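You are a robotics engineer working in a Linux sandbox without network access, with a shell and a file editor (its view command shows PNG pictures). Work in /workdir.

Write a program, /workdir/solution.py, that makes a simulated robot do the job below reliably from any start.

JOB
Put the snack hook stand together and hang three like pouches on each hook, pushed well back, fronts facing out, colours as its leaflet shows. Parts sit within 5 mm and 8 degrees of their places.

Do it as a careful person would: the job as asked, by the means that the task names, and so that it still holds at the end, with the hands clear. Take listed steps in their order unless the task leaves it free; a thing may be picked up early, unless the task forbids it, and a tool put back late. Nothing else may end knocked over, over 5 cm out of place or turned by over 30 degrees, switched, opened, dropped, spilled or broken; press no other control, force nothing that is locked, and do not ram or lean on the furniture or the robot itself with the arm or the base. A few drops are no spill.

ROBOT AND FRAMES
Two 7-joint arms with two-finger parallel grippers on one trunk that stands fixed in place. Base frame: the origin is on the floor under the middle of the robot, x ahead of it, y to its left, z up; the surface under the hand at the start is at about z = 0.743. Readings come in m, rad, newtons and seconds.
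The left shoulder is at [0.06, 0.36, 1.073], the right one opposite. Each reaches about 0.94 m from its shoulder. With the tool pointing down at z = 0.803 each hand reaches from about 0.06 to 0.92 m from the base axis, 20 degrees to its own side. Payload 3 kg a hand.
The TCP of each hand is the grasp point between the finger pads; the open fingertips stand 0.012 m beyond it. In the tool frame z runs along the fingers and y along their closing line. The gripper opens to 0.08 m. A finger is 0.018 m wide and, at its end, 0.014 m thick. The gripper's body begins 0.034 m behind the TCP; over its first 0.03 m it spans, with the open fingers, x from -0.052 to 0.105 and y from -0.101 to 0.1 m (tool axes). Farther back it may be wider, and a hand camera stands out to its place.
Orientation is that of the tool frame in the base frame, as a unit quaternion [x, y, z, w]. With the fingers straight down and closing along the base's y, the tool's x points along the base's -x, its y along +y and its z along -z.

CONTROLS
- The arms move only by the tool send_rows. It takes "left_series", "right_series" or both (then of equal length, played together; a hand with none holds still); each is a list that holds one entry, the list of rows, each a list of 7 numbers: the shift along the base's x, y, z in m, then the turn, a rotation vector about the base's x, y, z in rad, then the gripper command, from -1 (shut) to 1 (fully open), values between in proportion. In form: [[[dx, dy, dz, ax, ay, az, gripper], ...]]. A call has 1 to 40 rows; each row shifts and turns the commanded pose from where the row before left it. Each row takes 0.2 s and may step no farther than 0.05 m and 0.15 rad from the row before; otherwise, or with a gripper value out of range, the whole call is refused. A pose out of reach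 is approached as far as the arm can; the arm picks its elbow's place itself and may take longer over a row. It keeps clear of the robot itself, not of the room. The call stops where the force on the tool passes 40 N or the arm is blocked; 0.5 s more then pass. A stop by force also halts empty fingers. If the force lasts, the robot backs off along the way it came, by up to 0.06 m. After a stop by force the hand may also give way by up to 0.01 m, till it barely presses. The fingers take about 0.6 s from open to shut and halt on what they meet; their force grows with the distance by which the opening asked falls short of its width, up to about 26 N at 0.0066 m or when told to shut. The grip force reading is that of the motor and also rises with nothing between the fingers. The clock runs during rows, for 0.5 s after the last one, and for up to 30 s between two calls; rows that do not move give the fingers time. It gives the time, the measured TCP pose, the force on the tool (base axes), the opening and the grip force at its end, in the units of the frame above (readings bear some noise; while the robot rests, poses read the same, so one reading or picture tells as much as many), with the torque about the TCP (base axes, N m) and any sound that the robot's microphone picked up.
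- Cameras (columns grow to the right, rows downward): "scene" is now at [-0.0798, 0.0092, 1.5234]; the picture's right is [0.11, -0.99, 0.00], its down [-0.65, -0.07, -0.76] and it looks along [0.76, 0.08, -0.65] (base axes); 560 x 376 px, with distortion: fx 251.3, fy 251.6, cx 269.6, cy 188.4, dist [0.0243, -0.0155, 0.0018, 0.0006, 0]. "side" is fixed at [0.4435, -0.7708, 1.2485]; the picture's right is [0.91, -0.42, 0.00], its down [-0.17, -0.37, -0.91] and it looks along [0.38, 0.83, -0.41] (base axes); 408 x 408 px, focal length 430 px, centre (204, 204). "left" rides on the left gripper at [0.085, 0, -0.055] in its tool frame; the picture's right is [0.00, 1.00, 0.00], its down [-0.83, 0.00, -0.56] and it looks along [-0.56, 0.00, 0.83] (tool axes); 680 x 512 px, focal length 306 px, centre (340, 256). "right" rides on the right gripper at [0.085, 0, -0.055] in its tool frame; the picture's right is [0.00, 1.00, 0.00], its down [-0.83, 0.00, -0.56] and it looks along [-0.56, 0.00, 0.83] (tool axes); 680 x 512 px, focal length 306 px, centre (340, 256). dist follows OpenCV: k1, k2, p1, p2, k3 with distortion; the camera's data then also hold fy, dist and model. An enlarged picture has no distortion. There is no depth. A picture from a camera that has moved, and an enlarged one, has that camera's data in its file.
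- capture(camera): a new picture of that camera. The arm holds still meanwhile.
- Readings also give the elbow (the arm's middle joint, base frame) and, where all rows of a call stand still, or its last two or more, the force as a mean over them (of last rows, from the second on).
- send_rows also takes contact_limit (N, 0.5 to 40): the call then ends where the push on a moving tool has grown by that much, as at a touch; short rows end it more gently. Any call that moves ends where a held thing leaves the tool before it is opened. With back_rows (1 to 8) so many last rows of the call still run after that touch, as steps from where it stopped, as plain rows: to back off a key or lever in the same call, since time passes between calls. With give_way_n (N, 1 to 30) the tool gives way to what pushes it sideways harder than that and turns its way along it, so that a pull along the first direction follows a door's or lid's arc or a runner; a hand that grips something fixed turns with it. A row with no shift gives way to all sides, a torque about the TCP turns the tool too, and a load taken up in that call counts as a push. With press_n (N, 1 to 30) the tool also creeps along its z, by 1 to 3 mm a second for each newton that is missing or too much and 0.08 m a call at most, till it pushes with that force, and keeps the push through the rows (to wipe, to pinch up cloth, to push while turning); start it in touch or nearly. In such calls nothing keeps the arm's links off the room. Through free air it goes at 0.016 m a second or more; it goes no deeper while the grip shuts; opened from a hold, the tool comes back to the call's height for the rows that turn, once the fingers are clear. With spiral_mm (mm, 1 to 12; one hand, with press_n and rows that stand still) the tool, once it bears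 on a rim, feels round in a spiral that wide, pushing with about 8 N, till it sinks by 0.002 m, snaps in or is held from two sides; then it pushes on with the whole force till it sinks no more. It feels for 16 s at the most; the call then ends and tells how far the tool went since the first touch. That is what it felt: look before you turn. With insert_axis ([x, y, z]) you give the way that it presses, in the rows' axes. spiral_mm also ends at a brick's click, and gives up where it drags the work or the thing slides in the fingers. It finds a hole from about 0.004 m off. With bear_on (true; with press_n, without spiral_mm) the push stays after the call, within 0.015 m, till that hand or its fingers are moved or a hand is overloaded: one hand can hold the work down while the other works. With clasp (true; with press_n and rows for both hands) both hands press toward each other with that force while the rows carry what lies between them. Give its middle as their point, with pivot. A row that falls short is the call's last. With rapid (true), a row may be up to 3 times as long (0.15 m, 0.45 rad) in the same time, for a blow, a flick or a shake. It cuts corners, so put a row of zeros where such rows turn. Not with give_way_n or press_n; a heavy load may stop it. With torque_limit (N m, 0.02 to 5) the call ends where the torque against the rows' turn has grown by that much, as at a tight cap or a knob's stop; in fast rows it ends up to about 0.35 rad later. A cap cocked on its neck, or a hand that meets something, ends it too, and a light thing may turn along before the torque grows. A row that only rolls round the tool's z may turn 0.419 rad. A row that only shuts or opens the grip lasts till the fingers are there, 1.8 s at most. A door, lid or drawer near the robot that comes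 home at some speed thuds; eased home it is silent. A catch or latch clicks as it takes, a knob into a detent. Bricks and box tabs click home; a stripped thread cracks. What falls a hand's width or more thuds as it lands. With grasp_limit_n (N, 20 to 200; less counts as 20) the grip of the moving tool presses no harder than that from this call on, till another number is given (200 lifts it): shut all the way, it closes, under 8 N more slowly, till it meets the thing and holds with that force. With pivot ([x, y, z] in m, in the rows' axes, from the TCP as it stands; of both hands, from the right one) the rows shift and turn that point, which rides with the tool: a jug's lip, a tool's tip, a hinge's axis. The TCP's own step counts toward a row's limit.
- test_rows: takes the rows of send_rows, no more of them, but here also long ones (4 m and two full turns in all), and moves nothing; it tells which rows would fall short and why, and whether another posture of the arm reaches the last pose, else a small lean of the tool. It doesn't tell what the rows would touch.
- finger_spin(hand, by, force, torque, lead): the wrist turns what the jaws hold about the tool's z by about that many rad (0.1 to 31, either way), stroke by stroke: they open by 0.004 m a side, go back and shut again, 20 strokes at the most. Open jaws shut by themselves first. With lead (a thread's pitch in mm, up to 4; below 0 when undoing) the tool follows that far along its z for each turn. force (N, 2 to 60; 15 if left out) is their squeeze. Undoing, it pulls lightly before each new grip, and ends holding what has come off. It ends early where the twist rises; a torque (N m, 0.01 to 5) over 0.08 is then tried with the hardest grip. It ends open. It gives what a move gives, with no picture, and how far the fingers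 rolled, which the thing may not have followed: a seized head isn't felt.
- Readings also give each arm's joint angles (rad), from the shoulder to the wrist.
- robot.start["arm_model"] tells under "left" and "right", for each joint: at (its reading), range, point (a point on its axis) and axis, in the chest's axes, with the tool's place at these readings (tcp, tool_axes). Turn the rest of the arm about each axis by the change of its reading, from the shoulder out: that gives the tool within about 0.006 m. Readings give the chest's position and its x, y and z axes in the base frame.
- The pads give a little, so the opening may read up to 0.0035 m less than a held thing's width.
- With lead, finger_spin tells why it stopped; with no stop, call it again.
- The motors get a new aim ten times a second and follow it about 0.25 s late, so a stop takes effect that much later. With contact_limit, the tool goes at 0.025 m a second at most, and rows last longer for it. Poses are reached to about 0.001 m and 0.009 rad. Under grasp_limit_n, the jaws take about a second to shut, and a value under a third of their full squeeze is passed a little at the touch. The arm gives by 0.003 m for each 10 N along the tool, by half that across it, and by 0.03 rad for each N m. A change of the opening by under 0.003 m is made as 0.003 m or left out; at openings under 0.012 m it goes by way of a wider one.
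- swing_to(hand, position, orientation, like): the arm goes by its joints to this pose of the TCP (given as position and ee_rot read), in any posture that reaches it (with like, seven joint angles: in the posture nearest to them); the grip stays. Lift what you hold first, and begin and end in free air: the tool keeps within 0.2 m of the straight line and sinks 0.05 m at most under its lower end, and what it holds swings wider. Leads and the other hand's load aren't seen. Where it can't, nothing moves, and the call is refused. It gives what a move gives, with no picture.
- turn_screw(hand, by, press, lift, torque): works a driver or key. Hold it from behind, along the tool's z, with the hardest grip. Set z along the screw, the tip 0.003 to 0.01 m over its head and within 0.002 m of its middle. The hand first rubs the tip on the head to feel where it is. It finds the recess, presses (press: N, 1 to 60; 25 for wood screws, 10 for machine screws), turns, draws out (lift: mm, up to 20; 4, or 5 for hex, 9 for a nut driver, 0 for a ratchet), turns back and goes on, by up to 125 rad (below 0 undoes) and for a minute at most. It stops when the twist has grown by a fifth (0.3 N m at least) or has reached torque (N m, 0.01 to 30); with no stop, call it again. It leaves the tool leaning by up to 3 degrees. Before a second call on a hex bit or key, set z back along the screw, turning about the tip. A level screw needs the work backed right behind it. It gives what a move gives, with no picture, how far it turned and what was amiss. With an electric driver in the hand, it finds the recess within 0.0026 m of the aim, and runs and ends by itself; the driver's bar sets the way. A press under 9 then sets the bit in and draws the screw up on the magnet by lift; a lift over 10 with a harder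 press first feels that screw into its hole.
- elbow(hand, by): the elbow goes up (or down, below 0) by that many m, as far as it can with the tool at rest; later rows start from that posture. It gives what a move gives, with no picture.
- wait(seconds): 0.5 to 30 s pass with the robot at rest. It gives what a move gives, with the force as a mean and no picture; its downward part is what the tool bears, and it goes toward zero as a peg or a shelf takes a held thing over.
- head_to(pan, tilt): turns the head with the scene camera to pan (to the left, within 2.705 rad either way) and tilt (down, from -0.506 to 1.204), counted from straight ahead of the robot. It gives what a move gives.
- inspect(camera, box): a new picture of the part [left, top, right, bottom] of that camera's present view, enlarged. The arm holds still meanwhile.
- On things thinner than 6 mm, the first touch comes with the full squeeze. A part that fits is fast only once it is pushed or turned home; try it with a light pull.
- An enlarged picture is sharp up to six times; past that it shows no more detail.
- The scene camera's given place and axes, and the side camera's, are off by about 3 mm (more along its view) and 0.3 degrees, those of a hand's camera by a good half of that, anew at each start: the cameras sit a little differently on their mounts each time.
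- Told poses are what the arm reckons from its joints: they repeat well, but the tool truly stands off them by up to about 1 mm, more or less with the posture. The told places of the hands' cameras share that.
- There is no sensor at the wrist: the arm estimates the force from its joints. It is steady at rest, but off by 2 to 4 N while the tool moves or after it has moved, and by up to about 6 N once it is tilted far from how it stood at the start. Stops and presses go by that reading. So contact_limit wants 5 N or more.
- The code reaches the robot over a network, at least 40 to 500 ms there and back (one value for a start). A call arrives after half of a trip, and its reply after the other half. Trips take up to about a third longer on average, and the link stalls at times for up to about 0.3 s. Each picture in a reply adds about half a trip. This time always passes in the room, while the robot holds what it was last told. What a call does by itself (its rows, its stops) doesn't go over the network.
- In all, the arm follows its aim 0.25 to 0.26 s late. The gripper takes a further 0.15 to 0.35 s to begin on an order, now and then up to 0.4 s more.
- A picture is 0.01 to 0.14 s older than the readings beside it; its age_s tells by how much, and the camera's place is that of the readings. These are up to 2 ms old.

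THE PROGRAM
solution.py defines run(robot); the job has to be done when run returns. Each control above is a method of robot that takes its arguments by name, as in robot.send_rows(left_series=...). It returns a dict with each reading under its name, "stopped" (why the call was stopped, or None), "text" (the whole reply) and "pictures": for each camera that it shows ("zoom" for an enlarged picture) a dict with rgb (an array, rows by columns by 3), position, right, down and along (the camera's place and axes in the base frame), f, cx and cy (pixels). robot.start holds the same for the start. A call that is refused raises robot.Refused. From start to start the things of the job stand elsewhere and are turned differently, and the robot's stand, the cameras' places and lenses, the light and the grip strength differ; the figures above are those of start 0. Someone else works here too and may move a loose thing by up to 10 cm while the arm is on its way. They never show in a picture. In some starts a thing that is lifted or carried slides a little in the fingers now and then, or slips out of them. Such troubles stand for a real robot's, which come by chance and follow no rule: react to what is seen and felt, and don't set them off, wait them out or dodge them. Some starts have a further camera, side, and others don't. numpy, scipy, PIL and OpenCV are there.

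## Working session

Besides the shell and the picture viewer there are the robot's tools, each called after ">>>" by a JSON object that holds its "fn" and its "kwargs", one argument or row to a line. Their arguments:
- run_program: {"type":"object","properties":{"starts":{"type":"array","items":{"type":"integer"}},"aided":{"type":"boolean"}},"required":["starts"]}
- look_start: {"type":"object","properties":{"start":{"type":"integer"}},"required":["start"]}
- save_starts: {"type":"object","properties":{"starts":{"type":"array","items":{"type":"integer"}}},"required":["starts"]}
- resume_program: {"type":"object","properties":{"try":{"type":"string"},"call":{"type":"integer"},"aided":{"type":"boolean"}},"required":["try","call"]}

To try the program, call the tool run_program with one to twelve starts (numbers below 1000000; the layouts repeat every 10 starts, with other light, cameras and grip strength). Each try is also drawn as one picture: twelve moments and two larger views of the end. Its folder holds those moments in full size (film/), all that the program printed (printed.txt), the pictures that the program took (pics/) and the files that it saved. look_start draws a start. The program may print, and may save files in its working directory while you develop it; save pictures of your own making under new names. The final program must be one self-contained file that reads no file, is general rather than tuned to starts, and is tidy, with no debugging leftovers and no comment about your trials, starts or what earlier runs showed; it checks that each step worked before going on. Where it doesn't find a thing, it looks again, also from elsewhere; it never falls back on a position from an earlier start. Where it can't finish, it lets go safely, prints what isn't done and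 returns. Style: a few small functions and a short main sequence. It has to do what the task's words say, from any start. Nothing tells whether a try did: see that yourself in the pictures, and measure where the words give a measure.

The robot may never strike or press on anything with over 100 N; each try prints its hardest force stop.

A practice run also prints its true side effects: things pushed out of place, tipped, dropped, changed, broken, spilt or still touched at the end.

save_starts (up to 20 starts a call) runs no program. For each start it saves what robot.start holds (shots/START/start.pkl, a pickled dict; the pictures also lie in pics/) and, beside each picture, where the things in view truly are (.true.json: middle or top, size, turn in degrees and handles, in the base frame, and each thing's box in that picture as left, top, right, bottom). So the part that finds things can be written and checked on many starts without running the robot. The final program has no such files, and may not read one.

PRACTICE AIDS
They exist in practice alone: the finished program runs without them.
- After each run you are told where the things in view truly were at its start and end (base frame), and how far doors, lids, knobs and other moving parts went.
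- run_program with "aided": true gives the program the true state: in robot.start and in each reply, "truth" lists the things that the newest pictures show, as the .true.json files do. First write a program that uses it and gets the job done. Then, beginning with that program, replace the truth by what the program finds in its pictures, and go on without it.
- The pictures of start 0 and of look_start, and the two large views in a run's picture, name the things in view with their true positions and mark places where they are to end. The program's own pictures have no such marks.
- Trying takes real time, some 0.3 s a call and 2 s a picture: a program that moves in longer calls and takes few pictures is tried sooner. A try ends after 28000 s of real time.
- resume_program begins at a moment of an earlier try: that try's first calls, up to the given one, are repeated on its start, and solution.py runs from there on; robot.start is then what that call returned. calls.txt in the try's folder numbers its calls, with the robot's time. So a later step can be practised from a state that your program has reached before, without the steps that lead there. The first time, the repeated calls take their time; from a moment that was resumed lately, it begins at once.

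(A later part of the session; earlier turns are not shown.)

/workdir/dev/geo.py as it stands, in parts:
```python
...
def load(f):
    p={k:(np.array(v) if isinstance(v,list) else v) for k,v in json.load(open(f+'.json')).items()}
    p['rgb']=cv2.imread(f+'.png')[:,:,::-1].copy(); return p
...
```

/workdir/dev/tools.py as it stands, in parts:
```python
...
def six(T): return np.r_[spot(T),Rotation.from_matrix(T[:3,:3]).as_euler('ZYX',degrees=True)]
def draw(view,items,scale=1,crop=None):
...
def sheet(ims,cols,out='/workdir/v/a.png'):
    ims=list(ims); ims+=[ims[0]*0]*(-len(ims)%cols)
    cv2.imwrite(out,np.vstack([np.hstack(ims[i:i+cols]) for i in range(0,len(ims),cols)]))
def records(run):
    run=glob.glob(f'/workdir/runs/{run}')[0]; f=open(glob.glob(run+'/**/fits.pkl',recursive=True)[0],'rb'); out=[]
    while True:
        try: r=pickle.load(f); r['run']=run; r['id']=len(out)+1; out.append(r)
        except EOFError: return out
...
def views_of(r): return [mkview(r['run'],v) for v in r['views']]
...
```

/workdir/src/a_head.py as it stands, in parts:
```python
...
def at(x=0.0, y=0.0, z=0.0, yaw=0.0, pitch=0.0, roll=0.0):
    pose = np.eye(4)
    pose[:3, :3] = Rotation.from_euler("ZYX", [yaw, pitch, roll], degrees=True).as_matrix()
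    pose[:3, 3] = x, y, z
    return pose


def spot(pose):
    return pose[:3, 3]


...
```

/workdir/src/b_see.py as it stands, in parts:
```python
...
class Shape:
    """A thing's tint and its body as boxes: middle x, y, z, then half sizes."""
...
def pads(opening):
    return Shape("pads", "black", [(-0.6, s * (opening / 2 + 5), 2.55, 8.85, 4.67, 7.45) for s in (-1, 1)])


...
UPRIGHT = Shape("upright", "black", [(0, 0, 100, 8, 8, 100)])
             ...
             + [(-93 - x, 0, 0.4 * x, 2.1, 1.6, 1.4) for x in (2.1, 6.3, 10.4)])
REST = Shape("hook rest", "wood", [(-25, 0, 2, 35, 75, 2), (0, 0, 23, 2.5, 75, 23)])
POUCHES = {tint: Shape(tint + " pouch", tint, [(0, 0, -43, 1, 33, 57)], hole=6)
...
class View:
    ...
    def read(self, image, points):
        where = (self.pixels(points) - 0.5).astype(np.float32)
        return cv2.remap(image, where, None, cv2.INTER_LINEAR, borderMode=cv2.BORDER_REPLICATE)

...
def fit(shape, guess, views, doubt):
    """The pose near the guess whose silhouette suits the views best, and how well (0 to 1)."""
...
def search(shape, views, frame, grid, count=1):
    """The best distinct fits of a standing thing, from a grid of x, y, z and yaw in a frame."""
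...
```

```bash
cd /workdir && cat src/c_hand.py && cat src/d_job.py
```

```text
# ---------------------------------------------------------------- the hands

DOWN = at(pitch=180)


def hold(x=0.0, y=0.0, z=0.0, lean=0.0, tip=0.0, spin=0.0):
    """A tool pointing down. Lean brings its wrist toward the robot, tip to the right;
    spin swings its camera from the robot's side round to the right."""
    return at(x, y, z, pitch=-lean, roll=tip) @ at(yaw=spin) @ DOWN


class Hand:
    def __init__(self, robot, side):
        self.robot, self.side, self.sign = robot, side, 1 if side == "left" else -1
        self.shoulder = np.array([60, 360 * self.sign, 1073])
        self.opening, self.offset, self.white = 80, np.zeros(3), np.ones(3)
        self.note(robot.start)

    def note(self, reply):
        self.pose = at(*1000 * np.array(reply[self.side + "_position"]))
        self.pose[:3, :3] = Rotation.from_quat(reply[self.side + "_ee_rot"]).as_matrix()
        self.width = 1000 * reply[self.side + "_grip_width"]
        return reply

    def slack(self, pose):
        """How much farther than to this pose the arm could stretch."""
        to_shoulder = self.shoulder - carry(pose, [0, 0, -207])
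        along = to_shoulder @ pose[:3, 2]
        return 719 - np.hypot(along, np.sqrt(to_shoulder @ to_shoulder - along ** 2) - 88)

    def first_in_reach(self, poses, spare=6):
        return next((pose for pose in poses if self.slack(pose) > spare), None)

    def split(self, pose):
        """Position, tilt and spin, the spin counted within the wrist's range."""
        turn = Rotation.from_matrix((pose @ DOWN)[:3, :3])
        low = -np.pi * (1 + self.sign / 4)
        spin = (2 * np.arctan2(*turn.as_quat()[2:]) - low) % (2 * np.pi) + low
        return np.r_[spot(pose), (turn * Rotation.from_rotvec([0, 0, -spin])).as_rotvec(), spin]

    @staticmethod
    def join(parts):
        pose = at(*parts[:3])
        pose[:3, :3] = Rotation.from_rotvec(parts[3:6]).as_matrix()
        return pose @ at(yaw=np.degrees(parts[6])) @ DOWN

    def send(self, steps, **limits):
        """Plays the steps and tells why they were stopped, if they were."""
        rows = [[*map(float, step), self.opening / 40 - 1] for step in steps]
        for first in range(0, len(rows), 40):
            series = {self.side + "_series": [rows[first:first + 40]]}
            stopped = self.note(self.robot.send_rows(**series, **limits))["stopped"]
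            if stopped:
                return stopped
        return None

    def move(self, goal, step=40, **limits):
        start = self.split(self.pose)
        change = self.split(goal) - start
        count = int(max(norm(change[:3]) / step, (norm(change[3:6]) + abs(change[6])) / 0.145)) + 1
        poses = [self.join(start + change * k / count) for k in range(count + 1)]
        return self.send([[*(spot(b) - spot(a)) / 1000, *turn_between(a, b)]
                          for a, b in zip(poses, poses[1:])], **limits)

    def trim(self, goal, step=15):
        for _ in range(3):
            if near(self.pose, goal, 0.6, 0.25) or self.move(goal, step):
                return

    def rise(self, height, step=40):
        return self.move(at(z=height) @ self.pose, step)

    def travel(self, goal, height):
        """Goes up to at least that height, across, and down to the goal."""
        for end in (self.pose, goal):
            via = at(z=max(0, height - spot(end)[2])) @ end
            while self.slack(via) < 4:
                via[:2, 3] += 0.01 * (self.shoulder - spot(via))[:2]
            if not near(via, self.pose, 5, 3):
                self.move(via)
        if not near(goal, self.pose, 5, 3):
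            self.move(goal)

    def grip(self, opening):
        if opening != self.opening:
            self.opening = opening
            self.send([[0] * 6] * 3)

    def calibrate(self):
        """Learns the camera's colour cast, and where it truly sits, from the open fingers."""
        self.grip(80)
        picture = self.robot.capture(camera=self.side)["pictures"][self.side]
        self.lens, self.lens_pose = View(picture), self.pose
        flanks = [(9, s * y, z) for s in (-1, 1) for y, z in ((52, 0), (52, 4), (57, -18), (59, -22))]
        self.white = np.median(self.lens.read(self.lens.rgb, carry(self.pose, [flanks]))[0], axis=0)
        seen, score = fit(pads(self.width), self.pose, [View(picture, 0, self.white)], (2.5, 2, 2.5, 0, 0, 0))
        self.offset = spot(inv(seen) @ self.pose)
        return score > 0.5

    def look(self, point=None, radius=0, screens=()):
        """A view, enlarged about the point if one is given."""
        if point is None:
            picture = self.robot.capture(camera=self.side)["pictures"][self.side]
        else:
            lens, point = self.lens, carry(self.lens_pose @ inv(self.pose), point)
            part = radius * lens.focal / ((point - lens.eye) @ lens.axes[:, 2]) / lens.size[1]
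            half = lens.size * np.clip(part, 0.1, 0.5)
            middle = np.clip(lens.pixels(point), half, lens.size - half)
            box = [int(edge) for edge in (*(middle - half), *(middle + half))]
            picture = self.robot.inspect(camera=self.side, box=box)["pictures"]["zoom"]
        return View(picture, self.pose[:3, :3] @ self.offset, self.white, [self.screen(), *screens])

    def screen(self):
        return gripper(self.width), self.pose


def lookout(point, heading, distance, lean):
    """The tool pose whose camera faces the point from that distance."""
    return at(*point, yaw=heading) @ hold(lean=lean) @ at(0.562 * distance - 85, 0, 55 - 0.827 * distance)


# ---------------------------------------------------------------- the job

UPRIGHT_HOLD = hold(z=188, lean=15)
BAR_HOLD = hold(z=22, spin=-90)
HOOK_HOLD = hold(z=23, tip=-17, spin=-90)
POUCH_DEPTHS = (25.5, 49.5, 73.5)
HOOK_TIP, HOOK_BEND = (-105.5, 0, 5), (-93, 0, 0)


def pouch_hold(tip, lean=0):
    return hold(z=7.5, lean=0, tip=tip, spin=90) @ at(z=-12)


def sure(result, least, what):
    pose, score = result
    if score < least:
        raise Trouble(what + " not seen")
    return pose


class Job:
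    def __init__(self, robot):
        self.left, self.right = Hand(robot, "left"), Hand(robot, "right")
        self.table = 743

    def travel(self, hand, goal):
        hand.travel(goal, self.table + 285)

    def overlook(self, hand):
        self.travel(hand, lookout((770, 330 if hand is self.left else -230, self.table), 0, 500, 0))

    def find(self, shape, views, z=0, count=1, y=(-250, 750), step=8):
        grid = (np.arange(480, 1020, step), np.arange(*y, step), z, np.arange(-40, 41, 8))
        return search(shape, views, at(z=self.table), grid, count)

    def both(self, point, radius, screens=()):
        return [hand.look(point, radius, [other.screen(), *screens])
                for hand, other in ((self.left, self.right), (self.right, self.left))]

    def survey(self):
        for hand in (self.left, self.right):
            self.overlook(hand)
            hand.calibrate()
        views = self.both(None, 0)
        base = sure(self.find(BASE, views, y=(-200, 350), step=12)[0], 0.2, "base")
        self.base = sure(fit(BASE, base, views, (6, 4, 8, 0, 0, 1)), 0.3, "base")
        self.table = spot(self.base)[2]
        self.rest = sure(self.find(REST, views[:1])[0], 0.2, "rest")
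        self.right.look(np.array([1000, -120, self.table + 80]), 220)
        self.colours = ("green", "red", "yellow")

    def workable(self, base):
        return min(self.left.slack(base @ at(50, SOCKETS[0], 50) @ UPRIGHT_HOLD),
                   self.left.slack(base @ at(50, SEATS[2], 230) @ HOOK_HOLD),
                   self.right.slack(base @ at(25, SEATS[0], 230) @ pouch_hold(12))) > 15

    def stroke(self):
        for lean in range(-5, 46):
            for hand in (self.left, self.right):
                z = 12 * np.cos(np.radians(lean)) + 9 * abs(np.sin(np.radians(lean)))
                push = hold(89, 0, z, lean=lean, spin=180)
                if hand.slack(self.base @ push) > 5:
                    return hand, push, 36 if lean > 0 else 80, True
        hand = self.left if yaw_of(self.base) < 14 else self.right
        push = hand.first_in_reach(self.base @ hold(27, 135 * hand.sign, 34, lean=lean, spin=-90) for lean in range(11))
        if push is None:
            raise Trouble("the base is out of reach")
        return hand, inv(self.base) @ push, 45, False

    def draw_base_near(self):
        last = None
        for _ in range(12):
            needed = next(d for d in range(0, 400, 5) if self.workable(at(x=-d) @ self.base))
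            if not needed:
                break
            hand, push, length, on_table = self.stroke()
            if last != (hand, on_table):
                if last and last[0] is not hand:
                    self.overlook(last[0])
                self.travel(hand, at(z=70) @ self.base @ push)
                self.base = sure(fit(BASE, self.base, [hand.look()], (4, 4, 0, 0, 0, 2)), 0.3, "base")
            last = hand, on_table
            hand.trim(at(z=12) @ self.base @ push)
            hand.move(at(z=-4 * on_table) @ self.base @ push, 2.5, contact_limit=5)
            length = min(length, needed + 15)
            turn = np.clip(6 - yaw_of(self.base), -length / 12, length / 12) * on_table
            goal = self.base @ at(-length, yaw=turn)
            hand.move(at(z=1) @ goal @ inv(self.base) @ hand.pose, 6)
            hand.move(goal @ at(6, 0, 40) @ push, 12)
            hand.rise(50)
            guess = goal @ at(5) if on_table else self.base @ at(-12, yaw=8)
            self.base = sure(fit(BASE, guess, [hand.look()], (8, 5, 0, 0, 0, 4)), 0.3, "base")
        if last and last[0] is self.right:
            self.overlook(self.right)

    def pinch(self, hand, goal, width):
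        hand.trim(at(z=30) @ goal)
        hand.trim(goal, 8)
        hand.grip(0)
        if abs(hand.width - width) > 1.2:
            raise Trouble("missed")

    def seat(self, shape, grasp, place, gap, focus, radius, doubt, find_place):
        hand = self.left
        for attempt in range(3):
            views = self.both(carry(place, focus), radius)
            held = sure(fit(shape, hand.pose @ inv(grasp), views, doubt), 0.2, shape.name)
            for view in views:
                view.screens.append((shape, held))
            grasp, place = inv(held) @ hand.pose, find_place(views)
            hand.trim(at(z=gap - 5) @ place @ grasp)
            hand.move(at(z=-5) @ place @ grasp, 3, contact_limit=7)
            if spot(hand.pose @ inv(grasp))[2] < spot(place)[2] + 3:
                hand.grip(hand.width + 14)
                hand.rise(50, 15)
                return place
            hand.move(at(z=gap) @ place @ grasp, 10)
        raise Trouble("would not seat")

    def mount_upright(self, y):
        hand, place = self.left, self.base @ at(50, y, 8)
        self.overlook(hand)
        found = [pose for pose, score in self.find(UPRIGHT, [hand.look()], 12, 2, y=(spot(self.base)[1] + 160, 750)) if score > 0.4]
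        upright = min(found, key=lambda pose: spot(pose)[1])
        hand.grip(50)
        self.travel(self.right, lookout(carry(place, (0, 0, 40)), 55, 330, 16))
        self.travel(hand, at(z=50) @ upright @ UPRIGHT_HOLD)
        upright = sure(fit(UPRIGHT, upright, [hand.look()], (3, 3, 0, 0, 0, 10)), 0.3, "upright")
        self.pinch(hand, upright @ UPRIGHT_HOLD, 16)
        grasp = inv(upright) @ hand.pose
        hand.rise(45, 10)
        self.travel(hand, at(z=42) @ place @ grasp)

        def find_place(views):
            return sure(fit(BASE, self.base, views, (2, 2, 1, 0, 0, 0.3)), 0.2, "base") @ at(50, y, 8)
        self.seat(UPRIGHT, grasp, place, 42, (0, 0, 50), 90, (3, 1, 3, 0.3, 1.5, 0), find_place)

    def fetch_bar(self):
        hand = self.left
        self.overlook(hand)
        bar = sure(self.find(BAR, [hand.look()], y=(50, 750))[0], 0.3, "bar")
        goal = hand.first_in_reach((bar @ hold(z=41, lean=lean, spin=180) for lean in range(10, 46)), 3)
        grasp = inv(bar) @ goal
        hand.grip(52)
        self.travel(hand, at(z=45) @ goal)
        bar = sure(fit(BAR, bar, [hand.look()], (3, 3, 0, 0, 0, 1.5)), 0.3, "bar")
        hand.trim(at(z=10) @ bar @ grasp)
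        hand.move(at(z=-6) @ bar @ grasp, 2, contact_limit=5)
        hand.rise(1.5)
        hand.grip(0)
        grasp = inv(bar) @ hand.pose
        hand.rise(65, 10)
        place = self.base @ at(-45, 0, 8)
        aside = self.base @ at(110, 50, 65)
        hand.move(aside @ grasp, 25)
        hand.move(place @ at(0, 50, 57) @ grasp, 25)
        hand.move(place @ at(z=8) @ grasp, 20)
        hand.move(place @ at(z=-5) @ grasp, 2.5, contact_limit=5)
        hand.grip(52)
        hand.rise(30, 15)

    def mount_bar(self):
        hand, place, bar = self.left, self.base @ at(50, 0, 184), self.base @ at(-45, 0, 8)
        self.travel(self.right, lookout(spot(place), 50, 420, 35))
        hand.grip(30)
        self.travel(hand, at(z=60) @ bar @ BAR_HOLD)
        bar = sure(fit(BAR, bar, [hand.look()], (3, 3, 0, 0, 0, 1.5)), 0.3, "bar")
        self.pinch(hand, bar @ BAR_HOLD, 5)
        grasp = inv(bar) @ hand.pose
        hand.rise(30, 10)
        self.travel(hand, at(z=36) @ place @ grasp)
        self.bar = self.seat(BAR, grasp, place, 36, (0, -40, 30), 150, (1, 3, 3, 1.5, 0, 0.5), lambda views: place)

    def mount_hook(self, y):
        hand, place = self.left, self.bar @ at(0, y, 7)
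        self.travel(self.right, lookout(spot(place), 55, 360, 30))
        hand.grip(30)
        self.travel(hand, self.rest @ at(-30, 0, 130) @ HOOK_HOLD)
        view = hand.look()
        self.rest = sure(fit(REST, self.rest, [view], (4, 4, 0, 0, 0, 3)), 0.3, "rest")
        hook = sure(fit(HOOK, self.rest @ at(0, y * 50 / 80, 27, pitch=-2), [view], (2, 3, 0, 0, 0, 2)), 0.1, "hook")
        self.pinch(hand, level(hook) @ HOOK_HOLD, 11.4)
        grasp = inv(level(hook)) @ hand.pose
        hand.rise(40, 8)
        self.travel(hand, at(z=38) @ place @ grasp)

        def find_place(views):
            return sure(fit(BAR, self.bar, views, (2, 2, 1, 0, 0, 0.5)), 0.2, "bar") @ at(0, y, 7)
        self.seat(HOOK, grasp, place, 38, (-30, 0, 30), 75, (1, 3, 3, 3, 0, 0), find_place)

    def hang_pouch(self, shape, y, depth):
        hand, hook = self.right, self.bar @ at(0, y, 7, pitch=-4)
        self.travel(self.left, lookout(carry(hook, HOOK_TIP), yaw_of(self.bar) - 50, 330, 36))
        hand.grip(20)
        self.travel(hand, lookout((770, -260, self.table + 100), 20, 380, 0))
        found = [pose for pose, score in self.find(shape, [hand.look()], 104, 3, y=(-600, spot(self.base)[1] - 150)) if score > 0.3]
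        pouch = min(found, key=lambda pose: spot(pose) @ pose[:3, 0])
        grasp = pouch_hold(12)
        goal = hand.first_in_reach(pouch @ at(z=7.5, pitch=-lean) @ at(z=-7.5) @ grasp for lean in range(25))
        approach = inv(pouch) @ goal
        self.travel(hand, pouch @ at(-45, 0, 50) @ approach)
        pouch = sure(fit(shape, pouch, [hand.look()], (3, 3, 0, 0, 0, 3)), 0.2, shape.name)
        hand.trim(at(z=20) @ pouch @ approach)
        hand.trim(pouch @ approach, 8)
        if approach[0, 2] > 0.03:
            hand.move(pouch @ at(-110 * approach[0, 2]) @ approach, 5)
        hand.grip(0)
        hand.rise(40, 10)
        hand.travel(pouch @ at(-30, 0, 140) @ grasp, self.table + 260)
        front = at(*carry(hook, HOOK_TIP), yaw_of(self.bar)) @ at(-42)
        hand.move(front @ at(-15, -y - 150, 55) @ grasp)
        hand.move(front @ grasp)
        views = self.both(carry(front, (35, 0, -10)), 70)
        held = sure(fit(shape, hand.pose @ inv(grasp), views[:1], (0.5, 3, 3, 4, 0, 0)), 0.2, shape.name)
        for view in views:
            view.screens.append((shape, held))
        hook = sure(fit(HOOK, hook, views, (4, 1.5, 1, 0, 3, 1.5)), 0.05, "hook")
        grasp = inv(held) @ hand.pose
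        yaw = yaw_of(self.bar)
        hand.trim(at(*carry(hook, HOOK_TIP), yaw) @ at(-20, 0, 1) @ grasp)
        for point, step in ((HOOK_TIP, 4), (HOOK_BEND, 3), ((-depth, 0, -1), 5)):
            if hand.move(at(*carry(hook, point), yaw) @ grasp, step, contact_limit=8):
                raise Trouble("snagged")
        hand.trim(at(*carry(hook, (-depth, 0, -3)), yaw) @ grasp, 3)
        self.both(carry(hook, (-70, 0, 0)), 70)
        hand.grip(7)
        hand.rise(25, 6)

    def main(self):
        self.survey()
        self.draw_base_near()
        self.mount_upright(SOCKETS[0])
        self.fetch_bar()
        self.mount_upright(SOCKETS[1])
        self.mount_bar()
        for y in SEATS:
            self.mount_hook(y)
        for depth in POUCH_DEPTHS:
            for colour, y in zip(self.colours, SEATS):
                self.hang_pouch(POUCHES[colour], y, depth)
        self.overlook(self.right)
        self.left.look()


def run(robot):
    Job(robot).main()
```

```bash
cd /workdir && cat dev/hook.py build.sh fl.sh show.py ev.py dev/tools.py mont.py
```

```text
# ================= development wrapper (not part of the final program)
import pickle, traceback, sys, time
np.set_printoptions(precision=1, suppress=True, linewidth=200)
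CHEAT = __CHEAT__
_S = dict(truth=[], n=0, t=0, pic=0, hands=[])
def _six(T): return np.r_[spot(T), Rotation.from_matrix(T[:3, :3]).as_euler('ZYX', degrees=True)]
class _Robot:
    def __init__(s, r): s.r = r; s.start = r.start; s.Refused = r.Refused
    def __getattr__(s, name):
        def call(**kw):
            r = getattr(s.r, name)(**kw); _S['n'] += 1; _S['t'] = r.get('t', _S['t'])
            for p in (r.get('pictures') or {}).values():
                p['truth'] = r.get('truth') or []; p['n'] = _S['n']
            if name == 'send_rows':
                h = 'left' if 'left_series' in kw else 'right'; rows = kw[h + '_series'][0]
                ex = {k: v for k, v in r.items() if k not in ('text', 'truth', 'pictures', 't', 'stopped') and not k.startswith(('left_', 'right_', 'chest', 'head', 'left joints', 'right joints', 'stopped in'))}
                if ex == _S.get('ex'): ex = {}
                else: _S['ex'] = ex
                who = [f.name for f in traceback.extract_stack()[:-2] if f.name not in ('main', 'run', '<module>', '_run')][-3:]
                print('  #%d %.0fs %s %s n%d p%s F%s w%.1f' % (_S['n'], _S['t'], h[0].upper(), '/'.join(who), len(rows), 1000 * np.array(r[h + '_position']), np.array(r[h + '_force']), 1000 * r[h + '_grip_width']),
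                      ('STOP ' + ('touch' if 'changed by as much' in r['stopped'] else '!!' + r['stopped'])) if r['stopped'] else '', '!!REACH' if 'out of reach' in r['text'] else '', ('!!' + str(ex)) if ex else '')
            return r
        return call
_vi = View.__init__
def _vinit(self, picture, shift=0.0, white=1.0, screens=()):
    _vi(self, picture, shift, white, screens)
    self.truth, self.n, self.white = picture.get('truth', []), picture.get('n', 0), white
    self.meta = {k: v for k, v in picture.items() if k not in ('rgb', 'truth')}; self.shift = shift
View.__init__ = _vinit
_NAMES = {'base': 'base', 'upright': 'upright', 'bar': 'cross', 'hook': 'display', 'green': 'pea snack', 'red': 'haw', 'yellow': 'peanut', 'rod': 'display'}
def _truths(shape, views):
    out = {}
    key = _NAMES.get(shape.name.split()[0]) if shape.name != 'hook rest' else None
    for v in views:
        for t in v.truth:
            if key and key in t['name']:
                c = 1000 * np.array(t['centre']); y = t['yaw'] + 90
                if key == 'upright': y = (y + 45) % 90 - 45
                T = at(*c, y)
                if key == 'display': T = T @ at(pitch=-t['tilt']) @ at(50, 0, -8)
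                else: T = T @ at(z={'base': -19, 'upright': -100, 'cross': -16}.get(key, 43))
                out[tuple(np.round(c / 8))] = (T, t['tilt'])
    return list(out.values())
def _dump(kind, shape, views, **kw):
    _S['pic'] += 1
    pk = lambda s: (s.name, s.tint, s.boxes, s.hole)
    pickle.dump(dict(kind=kind, shape=pk(shape), who=[f.name for f in traceback.extract_stack()[:-2]][-3:], truths=_truths(shape, views),
                     views=[dict(meta=v.meta, shift=v.shift, white=v.white, n=v.n, truth=v.truth, screens=[(pk(s), p) for s, p in v.screens]) for v in views], **kw), _S['log'])
    _S['log'].flush()
_fit, _search = fit, search
def fit(shape, guess, views, doubt):
    pose, score = _fit(shape, guess, views, doubt)
    if _S.get('in'): return pose, score
    _dump('fit', shape, views, guess=guess, doubt=doubt, pose=pose, score=score)
    T = _truths(shape, views); msg = ''
    if T:
        t, tilt = min(T, key=lambda t: norm(spot(t[0]) - spot(guess)))
        mid = at(z=100) if shape.name == 'upright' else np.eye(4)
        e = _six(inv(t @ mid) @ pose @ mid); msg = 'err%s tilt %d' % (e, tilt)
        if norm(e[:3]) > 3 or abs(e[3:]).max() > (6 if shape.name == 'upright' else 2.5): msg += ' !!OFF'
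        if CHEAT and ('OFF' in msg or score < 0.31 or shape.name == 'hook'): pose, score2 = t, 1.0
        else: score2 = score
    else: score2 = max(score, 0.5) if CHEAT else score
    print('FIT %d %s %.2f' % (_S['pic'], shape.name, score), 'at', _six(pose), 'd', _six(inv(guess) @ pose), msg)
    return pose, score2
def search(shape, views, frame, grid, count=1):
    _S['in'] = 1; t0 = time.time()
    try: found = _search(shape, views, frame, grid, count)
    finally: _S['in'] = 0
    _dump('search', shape, views, frame=frame, grid=grid, count=count, found=found)
    T = [t for t, _ in _truths(shape, views) if abs(spot(inv(frame) @ t)[2] - np.mean(grid[2])) < (15 if shape.name == 'base' else 3.5)]
    print('SEARCH %d' % _S['pic'], shape.name, '%.1fs' % (time.time() - t0), len(T), [(round(s, 2), int(min([norm(spot(p) - spot(t)) for t in T] or [-1]))) for p, s in found])
    return [(t, 1.0) for t in T] if CHEAT and T else found
_run = run
def run(robot):
    _S['log'] = open('fits.pkl', 'wb')
    try: _run(_Robot(robot))
    except Exception: print('!!CRASH', traceback.format_exc())
    for i in range(42): print(' ' * 80)
#!/bin/bash
# build.sh final | dev | cheat
cd /workdir
if [ "$1" = final ]; then cat src/*.py > solution.py; else
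c=False; [ "$1" = cheat ] && c=True
(cat src/*.py; sed "s/__CHEAT__/$c/" dev/hook.py; [ -n "$2" ] && cat $2) > solution.py; fi
python -c "import ast;ast.parse(open('/workdir/solution.py').read())"; wc -l solution.py
#!/bin/bash
grep -E "^FIT|^SEARCH|!!|^[A-Za-z]" runs/$1/printed.txt | sed 's/ at \[[^]]*\] d \[[^]]*\]//; s/  */ /g' | cut -c1-${2:-170}
exec(open('/workdir/dev/tools.py').read())
# show.py cols run:id,id run:id ...
ims=[]
for a in sys.argv[2:]:
    run,ids=a.split(':'); R=records(run)
    for i in ids.split(','):
        full=i.endswith('f'); r=R[int(i.rstrip('f'))-1]; sh=Shape(*r['shape'])
        items=[(sh,r['pose'],(0,255,0))] if r['kind']=='fit' else [(sh,p,(0,255,0) if s>0.3 else (255,0,255)) for p,s in r['found']]
        for v in views_of(r): ims.append(cv2.resize(draw(v,items,1),(480,360),interpolation=cv2.INTER_AREA) if full else draw(v,items,1,(480,360)))
sheet(ims,int(sys.argv[1]))
exec(open('/workdir/dev/tools.py').read())
import collections,os
def evaluate(runs,want=lambda r:True,refit=None,verbose=0):
    E=collections.defaultdict(list)
    for run in runs:
        for r in records(run):
            if r['kind']!='fit' or not r['truths'] or not want(r): continue
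            sh=shape_of(r)
            pose,score=(r['pose'],r['score']) if refit is None else refit(sh,r,views_of(r))
            t,tilt=min(r['truths'],key=lambda t:norm(spot(t[0])-spot(r['guess'])))
            mid=at(z=100) if 'upright' in sh.name else np.eye(4)
            e=six(inv(t@mid)@pose@mid); E[(r['who'][-1],sh.name.split()[-1])].append(np.r_[e,score])
            if verbose and norm(e[:3])>verbose: print('   ',run,r['id'],sh.name,e,round(score,2))
    for k,a in E.items():
        a=np.array(a); f=lambda x:' '.join('%5.1f'%v for v in x)
        print('%-26s n%3d mean %s | sd %s | max %s | sc %.2f %.2f'%('/'.join(k),len(a),f(a.mean(0)[:6]),f(a.std(0)[:4]),f(abs(a).max(0)[:4]),a[:,6].min(),a[:,6].mean()))
def names(pat): return sorted(os.path.basename(p) for p in glob.glob('/workdir/runs/'+pat))
std=lambda sh,r,v:fit(sh,r['guess'],v,r['doubt'])
if __name__=='__main__' and len(sys.argv)>1 and sys.argv[0].endswith('ev.py'): evaluate(names(sys.argv[1]),verbose=float(sys.argv[2]) if len(sys.argv)>2 else 0)
import sys,json,pickle,glob,time
exec(open('/workdir/src/a_head.py').read()+open('/workdir/src/b_see.py').read())
np.set_printoptions(precision=2,suppress=True,linewidth=170)
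def loadpic(f):
    p=json.load(open(f+'.json')); p['rgb']=cv2.imread(f+'.png')[:,:,::-1].copy(); return p
def toolpose(d,h):
    T=np.eye(4); T[:3,:3]=Rotation.from_quat(d[h+'_ee_rot']).as_matrix(); T[:3,3]=1000*np.array(d[h+'_position']); return T
def six(T): return np.r_[spot(T),Rotation.from_matrix(T[:3,:3]).as_euler('ZYX',degrees=True)]
def draw(view,items,scale=1,crop=None):
    im=np.clip(view.rgb*160,0,255).astype(np.uint8)[:,:,::-1].copy()
    im=cv2.resize(im,None,fx=scale,fy=scale,interpolation=cv2.INTER_CUBIC); U=[]
    for shape,pose,col in items:
        p=shape.outline(0.01,1500,carry(inv(pose),view.eye))[0]; P=carry(pose,p); P=P[view.shows(P)]
        u=view.pixels(P)*scale; U.append(u)
        for x,y in u.astype(int): im[y,x]=col
    if crop:
        U=np.vstack(U)
        if len(U):
            c=(U.min(0)+U.max(0))/2; r=max((U.max(0)-U.min(0))/crop)*1.15/2*np.array(crop)
            a=np.maximum(c-r,0).astype(int); b=(c+r).astype(int); im=im[a[1]:b[1]+1,a[0]:b[0]+1]
        k=min(crop[0]/im.shape[1],crop[1]/im.shape[0]); im=cv2.resize(im,None,fx=k,fy=k,interpolation=cv2.INTER_AREA)
        o=np.zeros((crop[1],crop[0],3),np.uint8); o[:im.shape[0],:im.shape[1]]=im[:crop[1],:crop[0]]; im=o
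    return im
def sheet(ims,cols,out='/workdir/v/a.png'):
    ims=list(ims); ims+=[ims[0]*0]*(-len(ims)%cols)
    cv2.imwrite(out,np.vstack([np.hstack(ims[i:i+cols]) for i in range(0,len(ims),cols)]))
def records(run):
    run=glob.glob(f'/workdir/runs/{run}')[0]; f=open(glob.glob(run+'/**/fits.pkl',recursive=True)[0],'rb'); out=[]
    while True:
        try: r=pickle.load(f); r['run']=run; r['id']=len(out)+1; out.append(r)
        except EOFError: return out
_IDX={}
_key=lambda m:(*np.round(m['position'],4),round(m['f'],1),round(m['cx'],1),m.get('age_s'))
def mkview(run,v):
    if run not in _IDX: _IDX[run]={_key(json.load(open(g))):g[:-5]+'.png' for g in glob.glob(run+'/pics/*.json')}
    f=_IDX[run][_key(v['meta'])]
    p=dict(v['meta']); p['rgb']=cv2.imread(f)[:,:,::-1].copy()
    w=View(p,v['shift'],v['white'],[(Shape(*s),q) for s,q in v['screens']]); w.truth=v['truth']; return w
def views_of(r): return [mkview(r['run'],v) for v in r['views']]
def shape_of(r):
    n=r['shape'][0]
    for s in [x for x in globals().values() if isinstance(x,Shape)]+list(POUCHES.values()):
        if s.name==n: return s
    return Shape(*r['shape'])
import sys, cv2, numpy as np
# mont.py out cols scale files...
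out,cols,sc=sys.argv[1],int(sys.argv[2]),float(sys.argv[3])
ims=[]
for f in sys.argv[4:]:
    im=cv2.imread(f)
    im=cv2.resize(im,None,fx=sc,fy=sc,interpolation=cv2.INTER_CUBIC if sc>1 else cv2.INTER_AREA)
    cv2.putText(im,f.split('/')[-1][:-4],(3,12),0,0.45,(0,255,255),1)
    ims.append(im)
h=max(i.shape[0] for i in ims); w=max(i.shape[1] for i in ims)
rows=(len(ims)+cols-1)//cols
a=np.zeros((rows*h,cols*w,3),np.uint8)
for k,i in enumerate(ims):
    a[k//cols*h:k//cols*h+i.shape[0],k%cols*w:k%cols*w+i.shape[1]]=i
cv2.imwrite(out,a)
```

```bash
cd /workdir && ls runs shots | head -80 && python - <<'E'
import json,glob
for s in range(10):
    seen={}
    for f in glob.glob(f'shots/{s}/pics/*.true.json'):
        d=json.load(open(f))
        for t in (d if isinstance(d,list) else d.get('things',d)):
            seen[(t['name'],tuple(round(x,2) for x in t['centre']))]=t
    if s==0:
        for t in seen.values(): print(t)
    print(s,[(t['name'][:9],[int(1000*x) for x in t['centre']],int(t['yaw']+90)) for t in seen.values() if 'snack' not in t['name'] and 'pouch' not in t['name']])
E
```

```text
runs:
002_start3
003_start8
004_start3
005_start3
006_start8
007_start4
008_start4
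009_start4
010_start4
011_start4
012_start4
013_start1
013_start3
013_start9
014_start0
014_start8

shots:
0
1
10
11
12
13
14
15
16
17
18
19
2
3
4
5
6
7
8
9
{'name': 'hook stand base', 'centre': [0.741, 0.129, 0.762], 'size': [0.3, 0.15, 0.038], 'yaw': -91.0, 'tilt': 0, 'foot_top_z': [0.743, 0.781], 'box': [61, 190, 331, 305]}
{'name': 'square upright', 'centre': [0.65, 0.613, 0.855], 'size': [0.016, 0.016, 0.2], 'yaw': -79.0, 'tilt': 0, 'foot_top_z': [0.755, 0.955], 'box': [647, 180, 680, 214]}
{'name': 'square upright', 'centre': [0.662, 0.554, 0.855], 'size': [0.016, 0.016, 0.2], 'yaw': -79.0, 'tilt': 0, 'foot_top_z': [0.755, 0.955], 'box': [585, 191, 680, 270]}
{'name': 'cross bar', 'centre': [0.913, 0.341, 0.759], 'size': [0.293, 0.023, 0.032], 'yaw': -104.0, 'tilt': 0, 'foot_top_z': [0.743, 0.775], 'box': [276, 317, 460, 371]}
{'name': 'display hook', 'centre': [0.67, 0.424, 0.776], 'size': [0.022, 0.112, 0.028], 'yaw': -57.0, 'tilt': 2, 'foot_top_z': [0.76, 0.792], 'box': [444, 161, 499, 256]}
{'name': 'pea snack pouch', 'centre': [0.733, -0.219, 0.804], 'size': [0.066, 0.019, 0.114], 'yaw': -81.0, 'tilt': 0, 'foot_top_z': [0.747, 0.861]}
{'name': 'pea snack pouch', 'centre': [0.798, -0.284, 0.804], 'size': [0.066, 0.019, 0.114], 'yaw': -81.0, 'tilt': 0, 'foot_top_z': [0.747, 0.861]}
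{'name': 'pea snack pouch', 'centre': [0.831, -0.131, 0.804], 'size': [0.066, 0.019, 0.114], 'yaw': -81.0, 'tilt': 0, 'foot_top_z': [0.747, 0.861], 'box': [0, 303, 56, 360]}
{'name': 'display hook', 'centre': [0.697, 0.382, 0.776], 'size': [0.022, 0.112, 0.028], 'yaw': -57.0, 'tilt': 2, 'foot_top_z': [0.76, 0.792], 'box': [399, 188, 455, 276]}
{'name': 'haw sweet pouch', 'centre': [0.743, -0.292, 0.804], 'size': [0.066, 0.019, 0.114], 'yaw': -81.0, 'tilt': 0, 'foot_top_z': [0.747, 0.861]}
{'name': 'haw sweet pouch', 'centre': [0.776, -0.139, 0.804], 'size': [0.066, 0.019, 0.114], 'yaw': -81.0, 'tilt': 0, 'foot_top_z': [0.747, 0.861], 'box': [0, 271, 27, 300]}
{'name': 'haw sweet pouch', 'centre': [0.841, -0.203, 0.804], 'size': [0.066, 0.019, 0.114], 'yaw': -81.0, 'tilt': 0, 'foot_top_z': [0.747, 0.861]}
{'name': 'display hook', 'centre': [0.725, 0.34, 0.776], 'size': [0.022, 0.112, 0.028], 'yaw': -57.0, 'tilt': 2, 'foot_top_z': [0.76, 0.792], 'box': [357, 212, 415, 294]}
{'name': 'peanut snack pouch', 'centre': [0.722, -0.147, 0.804], 'size': [0.066, 0.019, 0.114], 'yaw': -81.0, 'tilt': 0, 'foot_top_z': [0.747, 0.861]}
{'name': 'peanut snack pouch', 'centre': [0.787, -0.211, 0.804], 'size': [0.066, 0.019, 0.114], 'yaw': -81.0, 'tilt': 0, 'foot_top_z': [0.747, 0.861]}
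{'name': 'peanut snack pouch', 'centre': [0.852, -0.276, 0.804], 'size': [0.066, 0.019, 0.114], 'yaw': -81.0, 'tilt': 0, 'foot_top_z': [0.747, 0.861]}
0 [('hook stan', [741, 129, 762], -1), ('square up', [650, 613, 855], 11), ('square up', [662, 554, 855], 11), ('cross bar', [913, 341, 759], -14), ('display h', [670, 424, 776], 33), ('display h', [697, 382, 776], 33), ('display h', [725, 340, 776], 33)]
1 [('hook stan', [783, 34, 751], -3), ('square up', [740, 528, 844], 26), ('square up', [767, 474, 844], 26), ('cross bar', [923, 383, 748], 22), ('display h', [765, 353, 765], -31), ('display h', [739, 310, 765], -31), ('display h', [713, 267, 765], -31)]
2 [('hook stan', [719, 16, 749], 1), ('square up', [813, 467, 842], -20), ('square up', [792, 410, 842], -20), ('cross bar', [918, 356, 746], 6), ('display h', [751, 322, 763], -10), ('display h', [743, 273, 763], -10), ('display h', [735, 224, 763], -10)]
3 [('hook stan', [815, 141, 756], 8), ('square up', [657, 585, 849], -21), ('square up', [636, 530, 849], -21), ('cross bar', [947, 402, 753], -11), ('display h', [579, 415, 770], 18), ('display h', [594, 368, 770], 18), ('display h', [610, 320, 770], 18)]
4 [('hook stan', [808, 138, 757], 0), ('square up', [734, 606, 850], -18), ('square up', [715, 549, 850], -18), ('cross bar', [846, 477, 754], 9), ('display h', [670, 455, 771], 8), ('display h', [677, 405, 771], 8), ('display h', [684, 356, 771], 8)]
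5 [('hook stan', [751, 128, 756], 6), ('square up', [538, 449, 849], 18), ('square up', [556, 392, 849], 18), ('cross bar', [876, 328, 753], 20), ('display h', [697, 419, 770], 20), ('display h', [714, 372, 770], 20), ('display h', [730, 325, 770], 20)]
6 [('hook stan', [772, 27, 751], -2), ('square up', [781, 536, 844], -18), ('square up', [762, 479, 844], -18), ('cross bar', [886, 425, 748], 4), ('display h', [692, 344, 765], 21), ('display h', [710, 297, 765], 21), ('display h', [728, 251, 765], 21)]
7 [('hook stan', [713, 61, 750], 17), ('square up', [711, 561, 843], 7), ('square up', [718, 501, 843], 7), ('cross bar', [926, 330, 747], -2), ('display h', [669, 372, 764], -4), ('display h', [665, 322, 764], -4), ('display h', [662, 272, 764], -4)]
8 [('hook stan', [793, -21, 763], 8), ('square up', [651, 460, 856], -16), ('square up', [635, 403, 856], -16), ('cross bar', [794, 347, 760], -7), ('display h', [669, 317, 778], -3), ('display h', [667, 267, 778], -3), ('display h', [665, 217, 778], -3)]
9 [('hook stan', [781, 2, 755], -8), ('square up', [688, 448, 848], -9), ('square up', [679, 388, 848], -9), ('cross bar', [909, 331, 752], -9), ('display h', [756, 319, 769], 3), ('display h', [758, 269, 769], 3), ('display h', [760, 219, 769], 3)]
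```

View /workdir/start0/pics/000_scene.png

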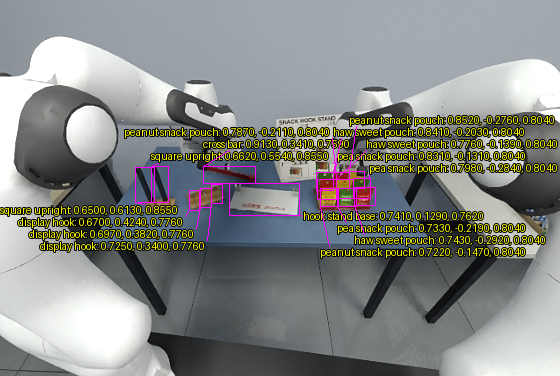

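```bash
cd /workdir && ls runs/014_start8 && ls runs/014_start8/pics/*.png | sed 's/.*\///' | tr '\n' ' ' | cut -c1-2500
```

```text
calls.txt
film
film.png
fits.pkl
pics
printed.txt
solution.py
000_left.png 000_right.png 000_scene.png 000_side.png 003_left.png 006_right.png 007_left.png 008_right.png 009_zoom.png 013_left.png 024_left.png 031_right.png 041_right.png 051_right.png 059_right.png 069_right.png 079_right.png 087_right.png 097_right.png 101_left.png 108_left.png 121_zoom.png 122_zoom.png 129_zoom.png 130_zoom.png 140_left.png 145_left.png 164_left.png 171_left.png 185_zoom.png 186_zoom.png 199_left.png 212_zoom.png 213_zoom.png 226_left.png 238_zoom.png 239_zoom.png 252_left.png 265_zoom.png 266_zoom.png 279_left.png 292_zoom.png 293_zoom.png 305_right.png 308_right.png 321_zoom.png 322_zoom.png 333_zoom.png 334_zoom.png 341_right.png 345_right.png 356_zoom.png 357_zoom.png 368_zoom.png 369_zoom.png 376_right.png 380_right.png 391_zoom.png 392_zoom.png 403_zoom.png 404_zoom.png 411_right.png 414_right.png 428_zoom.png 429_zoom.png 438_zoom.png 439_zoom.png 447_right.png 450_right.png 461_zoom.png 463_zoom.png 472_zoom.png 473_zoom.png 480_right.png 483_right.png 495_zoom.png 496_zoom.png 506_zoom.png 507_zoom.png 515_right.png 518_right.png 529_zoom.png 530_zoom.png 541_zoom.png 542_zoom.png 549_right.png 552_right.png 566_zoom.png 567_zoom.png 574_zoom.png 575_zoom.png 582_right.png 585_right.png 599_zoom.png 600_zoom.png 610_zoom.png 611_zoom.png 616_left.png 
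```

```bash
cd /workdir && P=runs/014_start8/pics; python mont.py v/a.png 3 0.75 $P/007_left.png $P/008_right.png $P/009_zoom.png $P/599_zoom.png $P/600_zoom.png $P/582_right.png $P/610_zoom.png $P/611_zoom.png $P/616_left.png
```

```text
(no output)
```

View /workdir/v/a.png

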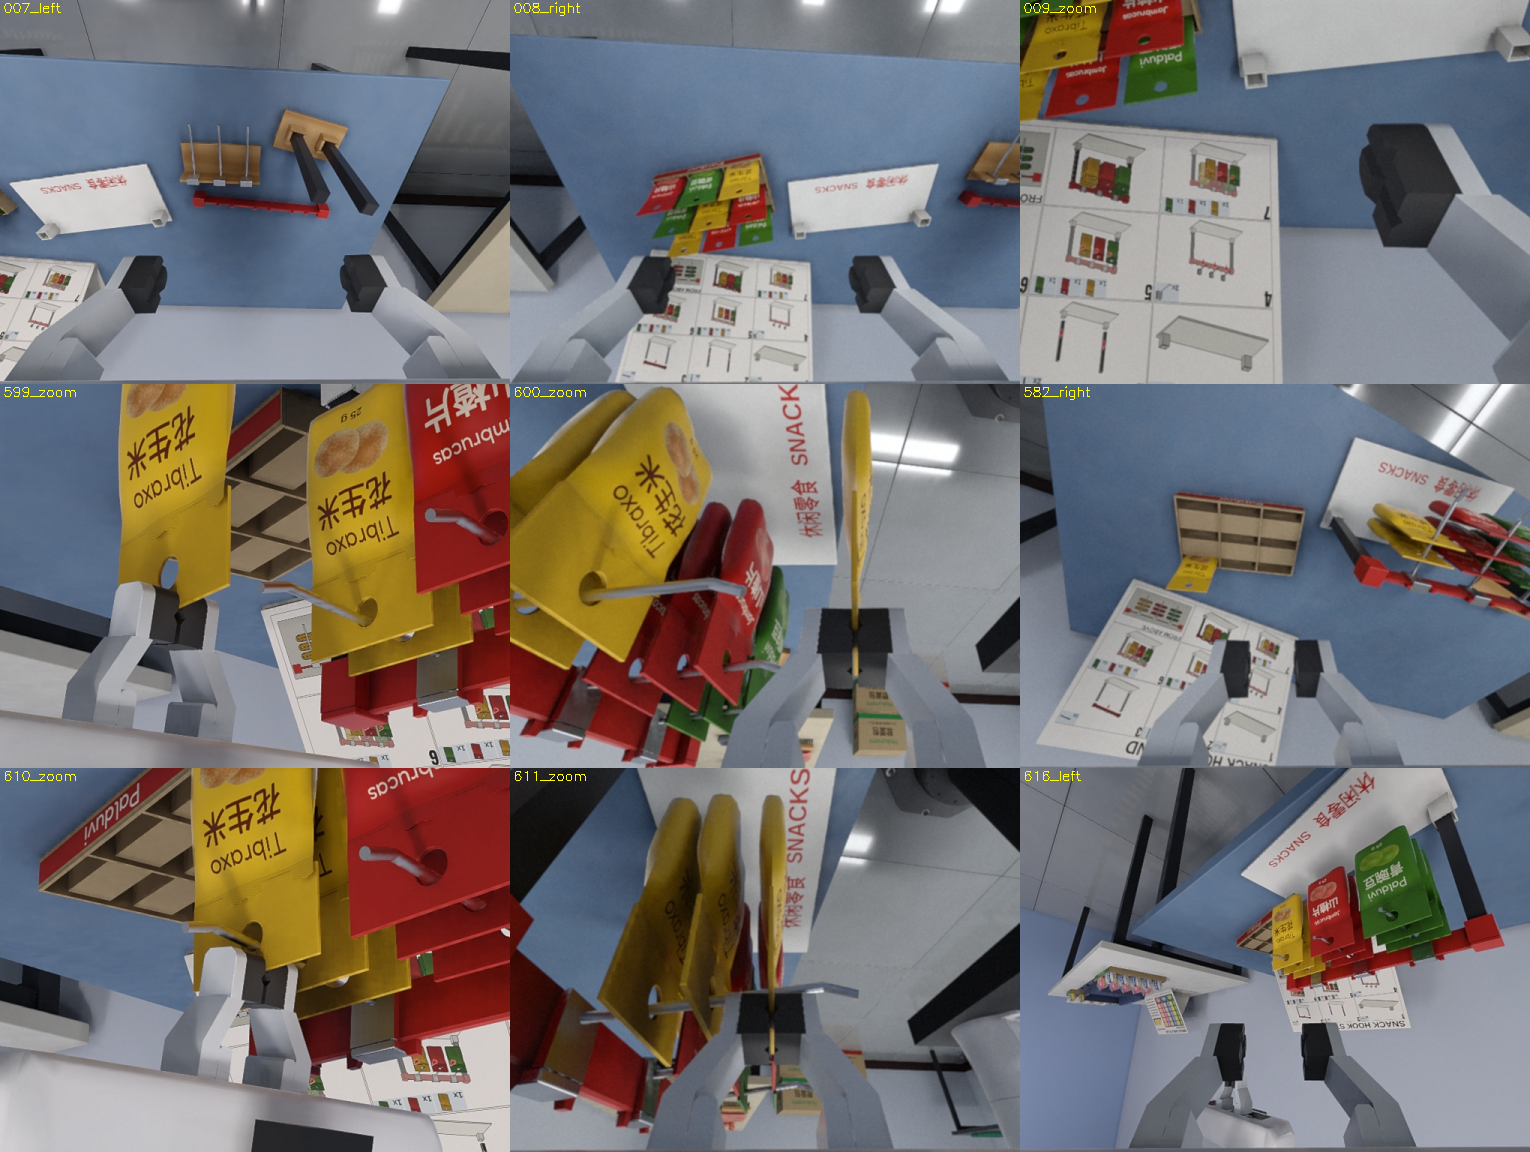

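```bash
cd /workdir && python - <<'E'
import re
s=open('src/b_see.py').read()
s=s.replace('[(-0.6, s * (opening / 2 + 5)','[(0.2, s * (opening / 2 + 5)')
s=s.replace('''REST = Shape("hook rest", "wood", [(-25, 0, 2, 35, 75, 2), (0, 0, 23, 2.5, 75, 23)])''',
'''REST = Shape("hook rest", "wood", [(-20, 0, 4, 40, 75, 4), (0, 0, 26, 2.5, 75, 19)])
HOLDER = Shape("holder", "wood", [(0, 0, 6, 35, 60, 6)] + [(0, y, 24, 14, 14, 12) for y in (-30, 30)])''')
open('src/b_see.py','w').write(s)
E
cat > t9.py <<'E'
exec(open('/workdir/dev/tools.py').read())
ims=[]
for run in ('014_start0','014_start8'):
    R=records(run)
    for r in R:
        if r['kind']=='search' and r['shape'][0]=='upright':
            v=views_of(r); T=[t for t,_ in r['truths']]
            grid=(np.arange(480,1020,8),np.arange(100,750,8),0,np.arange(-40,41,8))
            H=search(HOLDER,v,r['frame'],grid,2); Rr=search(REST,v,r['frame'],grid,2)
            print(run,'holder',[(six(p)[[0,1,3]].round(),round(s,2)) for p,s in H[:3]]); print('  rest',[(six(p)[[0,1,3]].round(),round(s,2)) for p,s in Rr[:3]])
            for h,_ in H[:2]:
                v[0].screens=v[0].screens[:1]+[(HOLDER,h)]
                for y in (-30,30):
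                    g=h@at(0,y,12); p,s=fit(UPRIGHT,g,v,(1.5,1.5,0,0,0,0)); t=min(T,key=lambda t:norm(spot(t)-spot(p)))
                    print('    ',y,round(s,2),six(inv(t)@g)[[0,1,3]],six(inv(t)@p)[[0,1,3]])
            ims.append(draw(v[0],[(HOLDER,H[0][0],(0,255,0)),(REST,Rr[0][0],(0,255,255))],2,(600,400)))
sheet(ims,2)
E
python t9.py
```

```text
014_start0 holder [(array([657., 583.,  10.]), 0.57)]
  rest [(array([741., 408.,  33.]), 0.64)]
     -30 0.9 [ 0.11 -0.4  -1.06] [ 0.01 -0.94 -1.06]
     30 0.9 [ 1.74 -0.62 -1.06] [ 0.86 -0.81 -1.06]
014_start0 holder [(array([656., 584.,  10.]), 0.62)]
  rest [(array([741., 408.,  34.]), 0.63)]
     -30 -0.01 [  0.1  -60.17  -1.04] [  1.48 -61.56  -1.04]
     30 0.89 [ 1.19 -0.18 -1.04] [ 0.96 -0.68 -1.04]
014_start8 holder [(array([644., 431., -17.]), 0.48)]
  rest [(array([719., 263.,  -2.]), 0.61)]
     -30 0.91 [ 0.19 -0.74 -0.9 ] [-0.28 -1.41 -0.9 ]
     30 0.82 [ 1.46  0.05 -0.9 ] [-0.26 -0.33 -0.9 ]
014_start8 holder [(array([644., 431., -17.]), 0.53)]
  rest [(array([719., 263.,  -2.]), 0.58)]
     -30 0.0 [  0.95 -60.33  -0.55] [  0.52 -60.45  -0.55]
     30 0.94 [ 1.53 -0.33 -0.55] [ 0.5  -0.6  -0.55]
```

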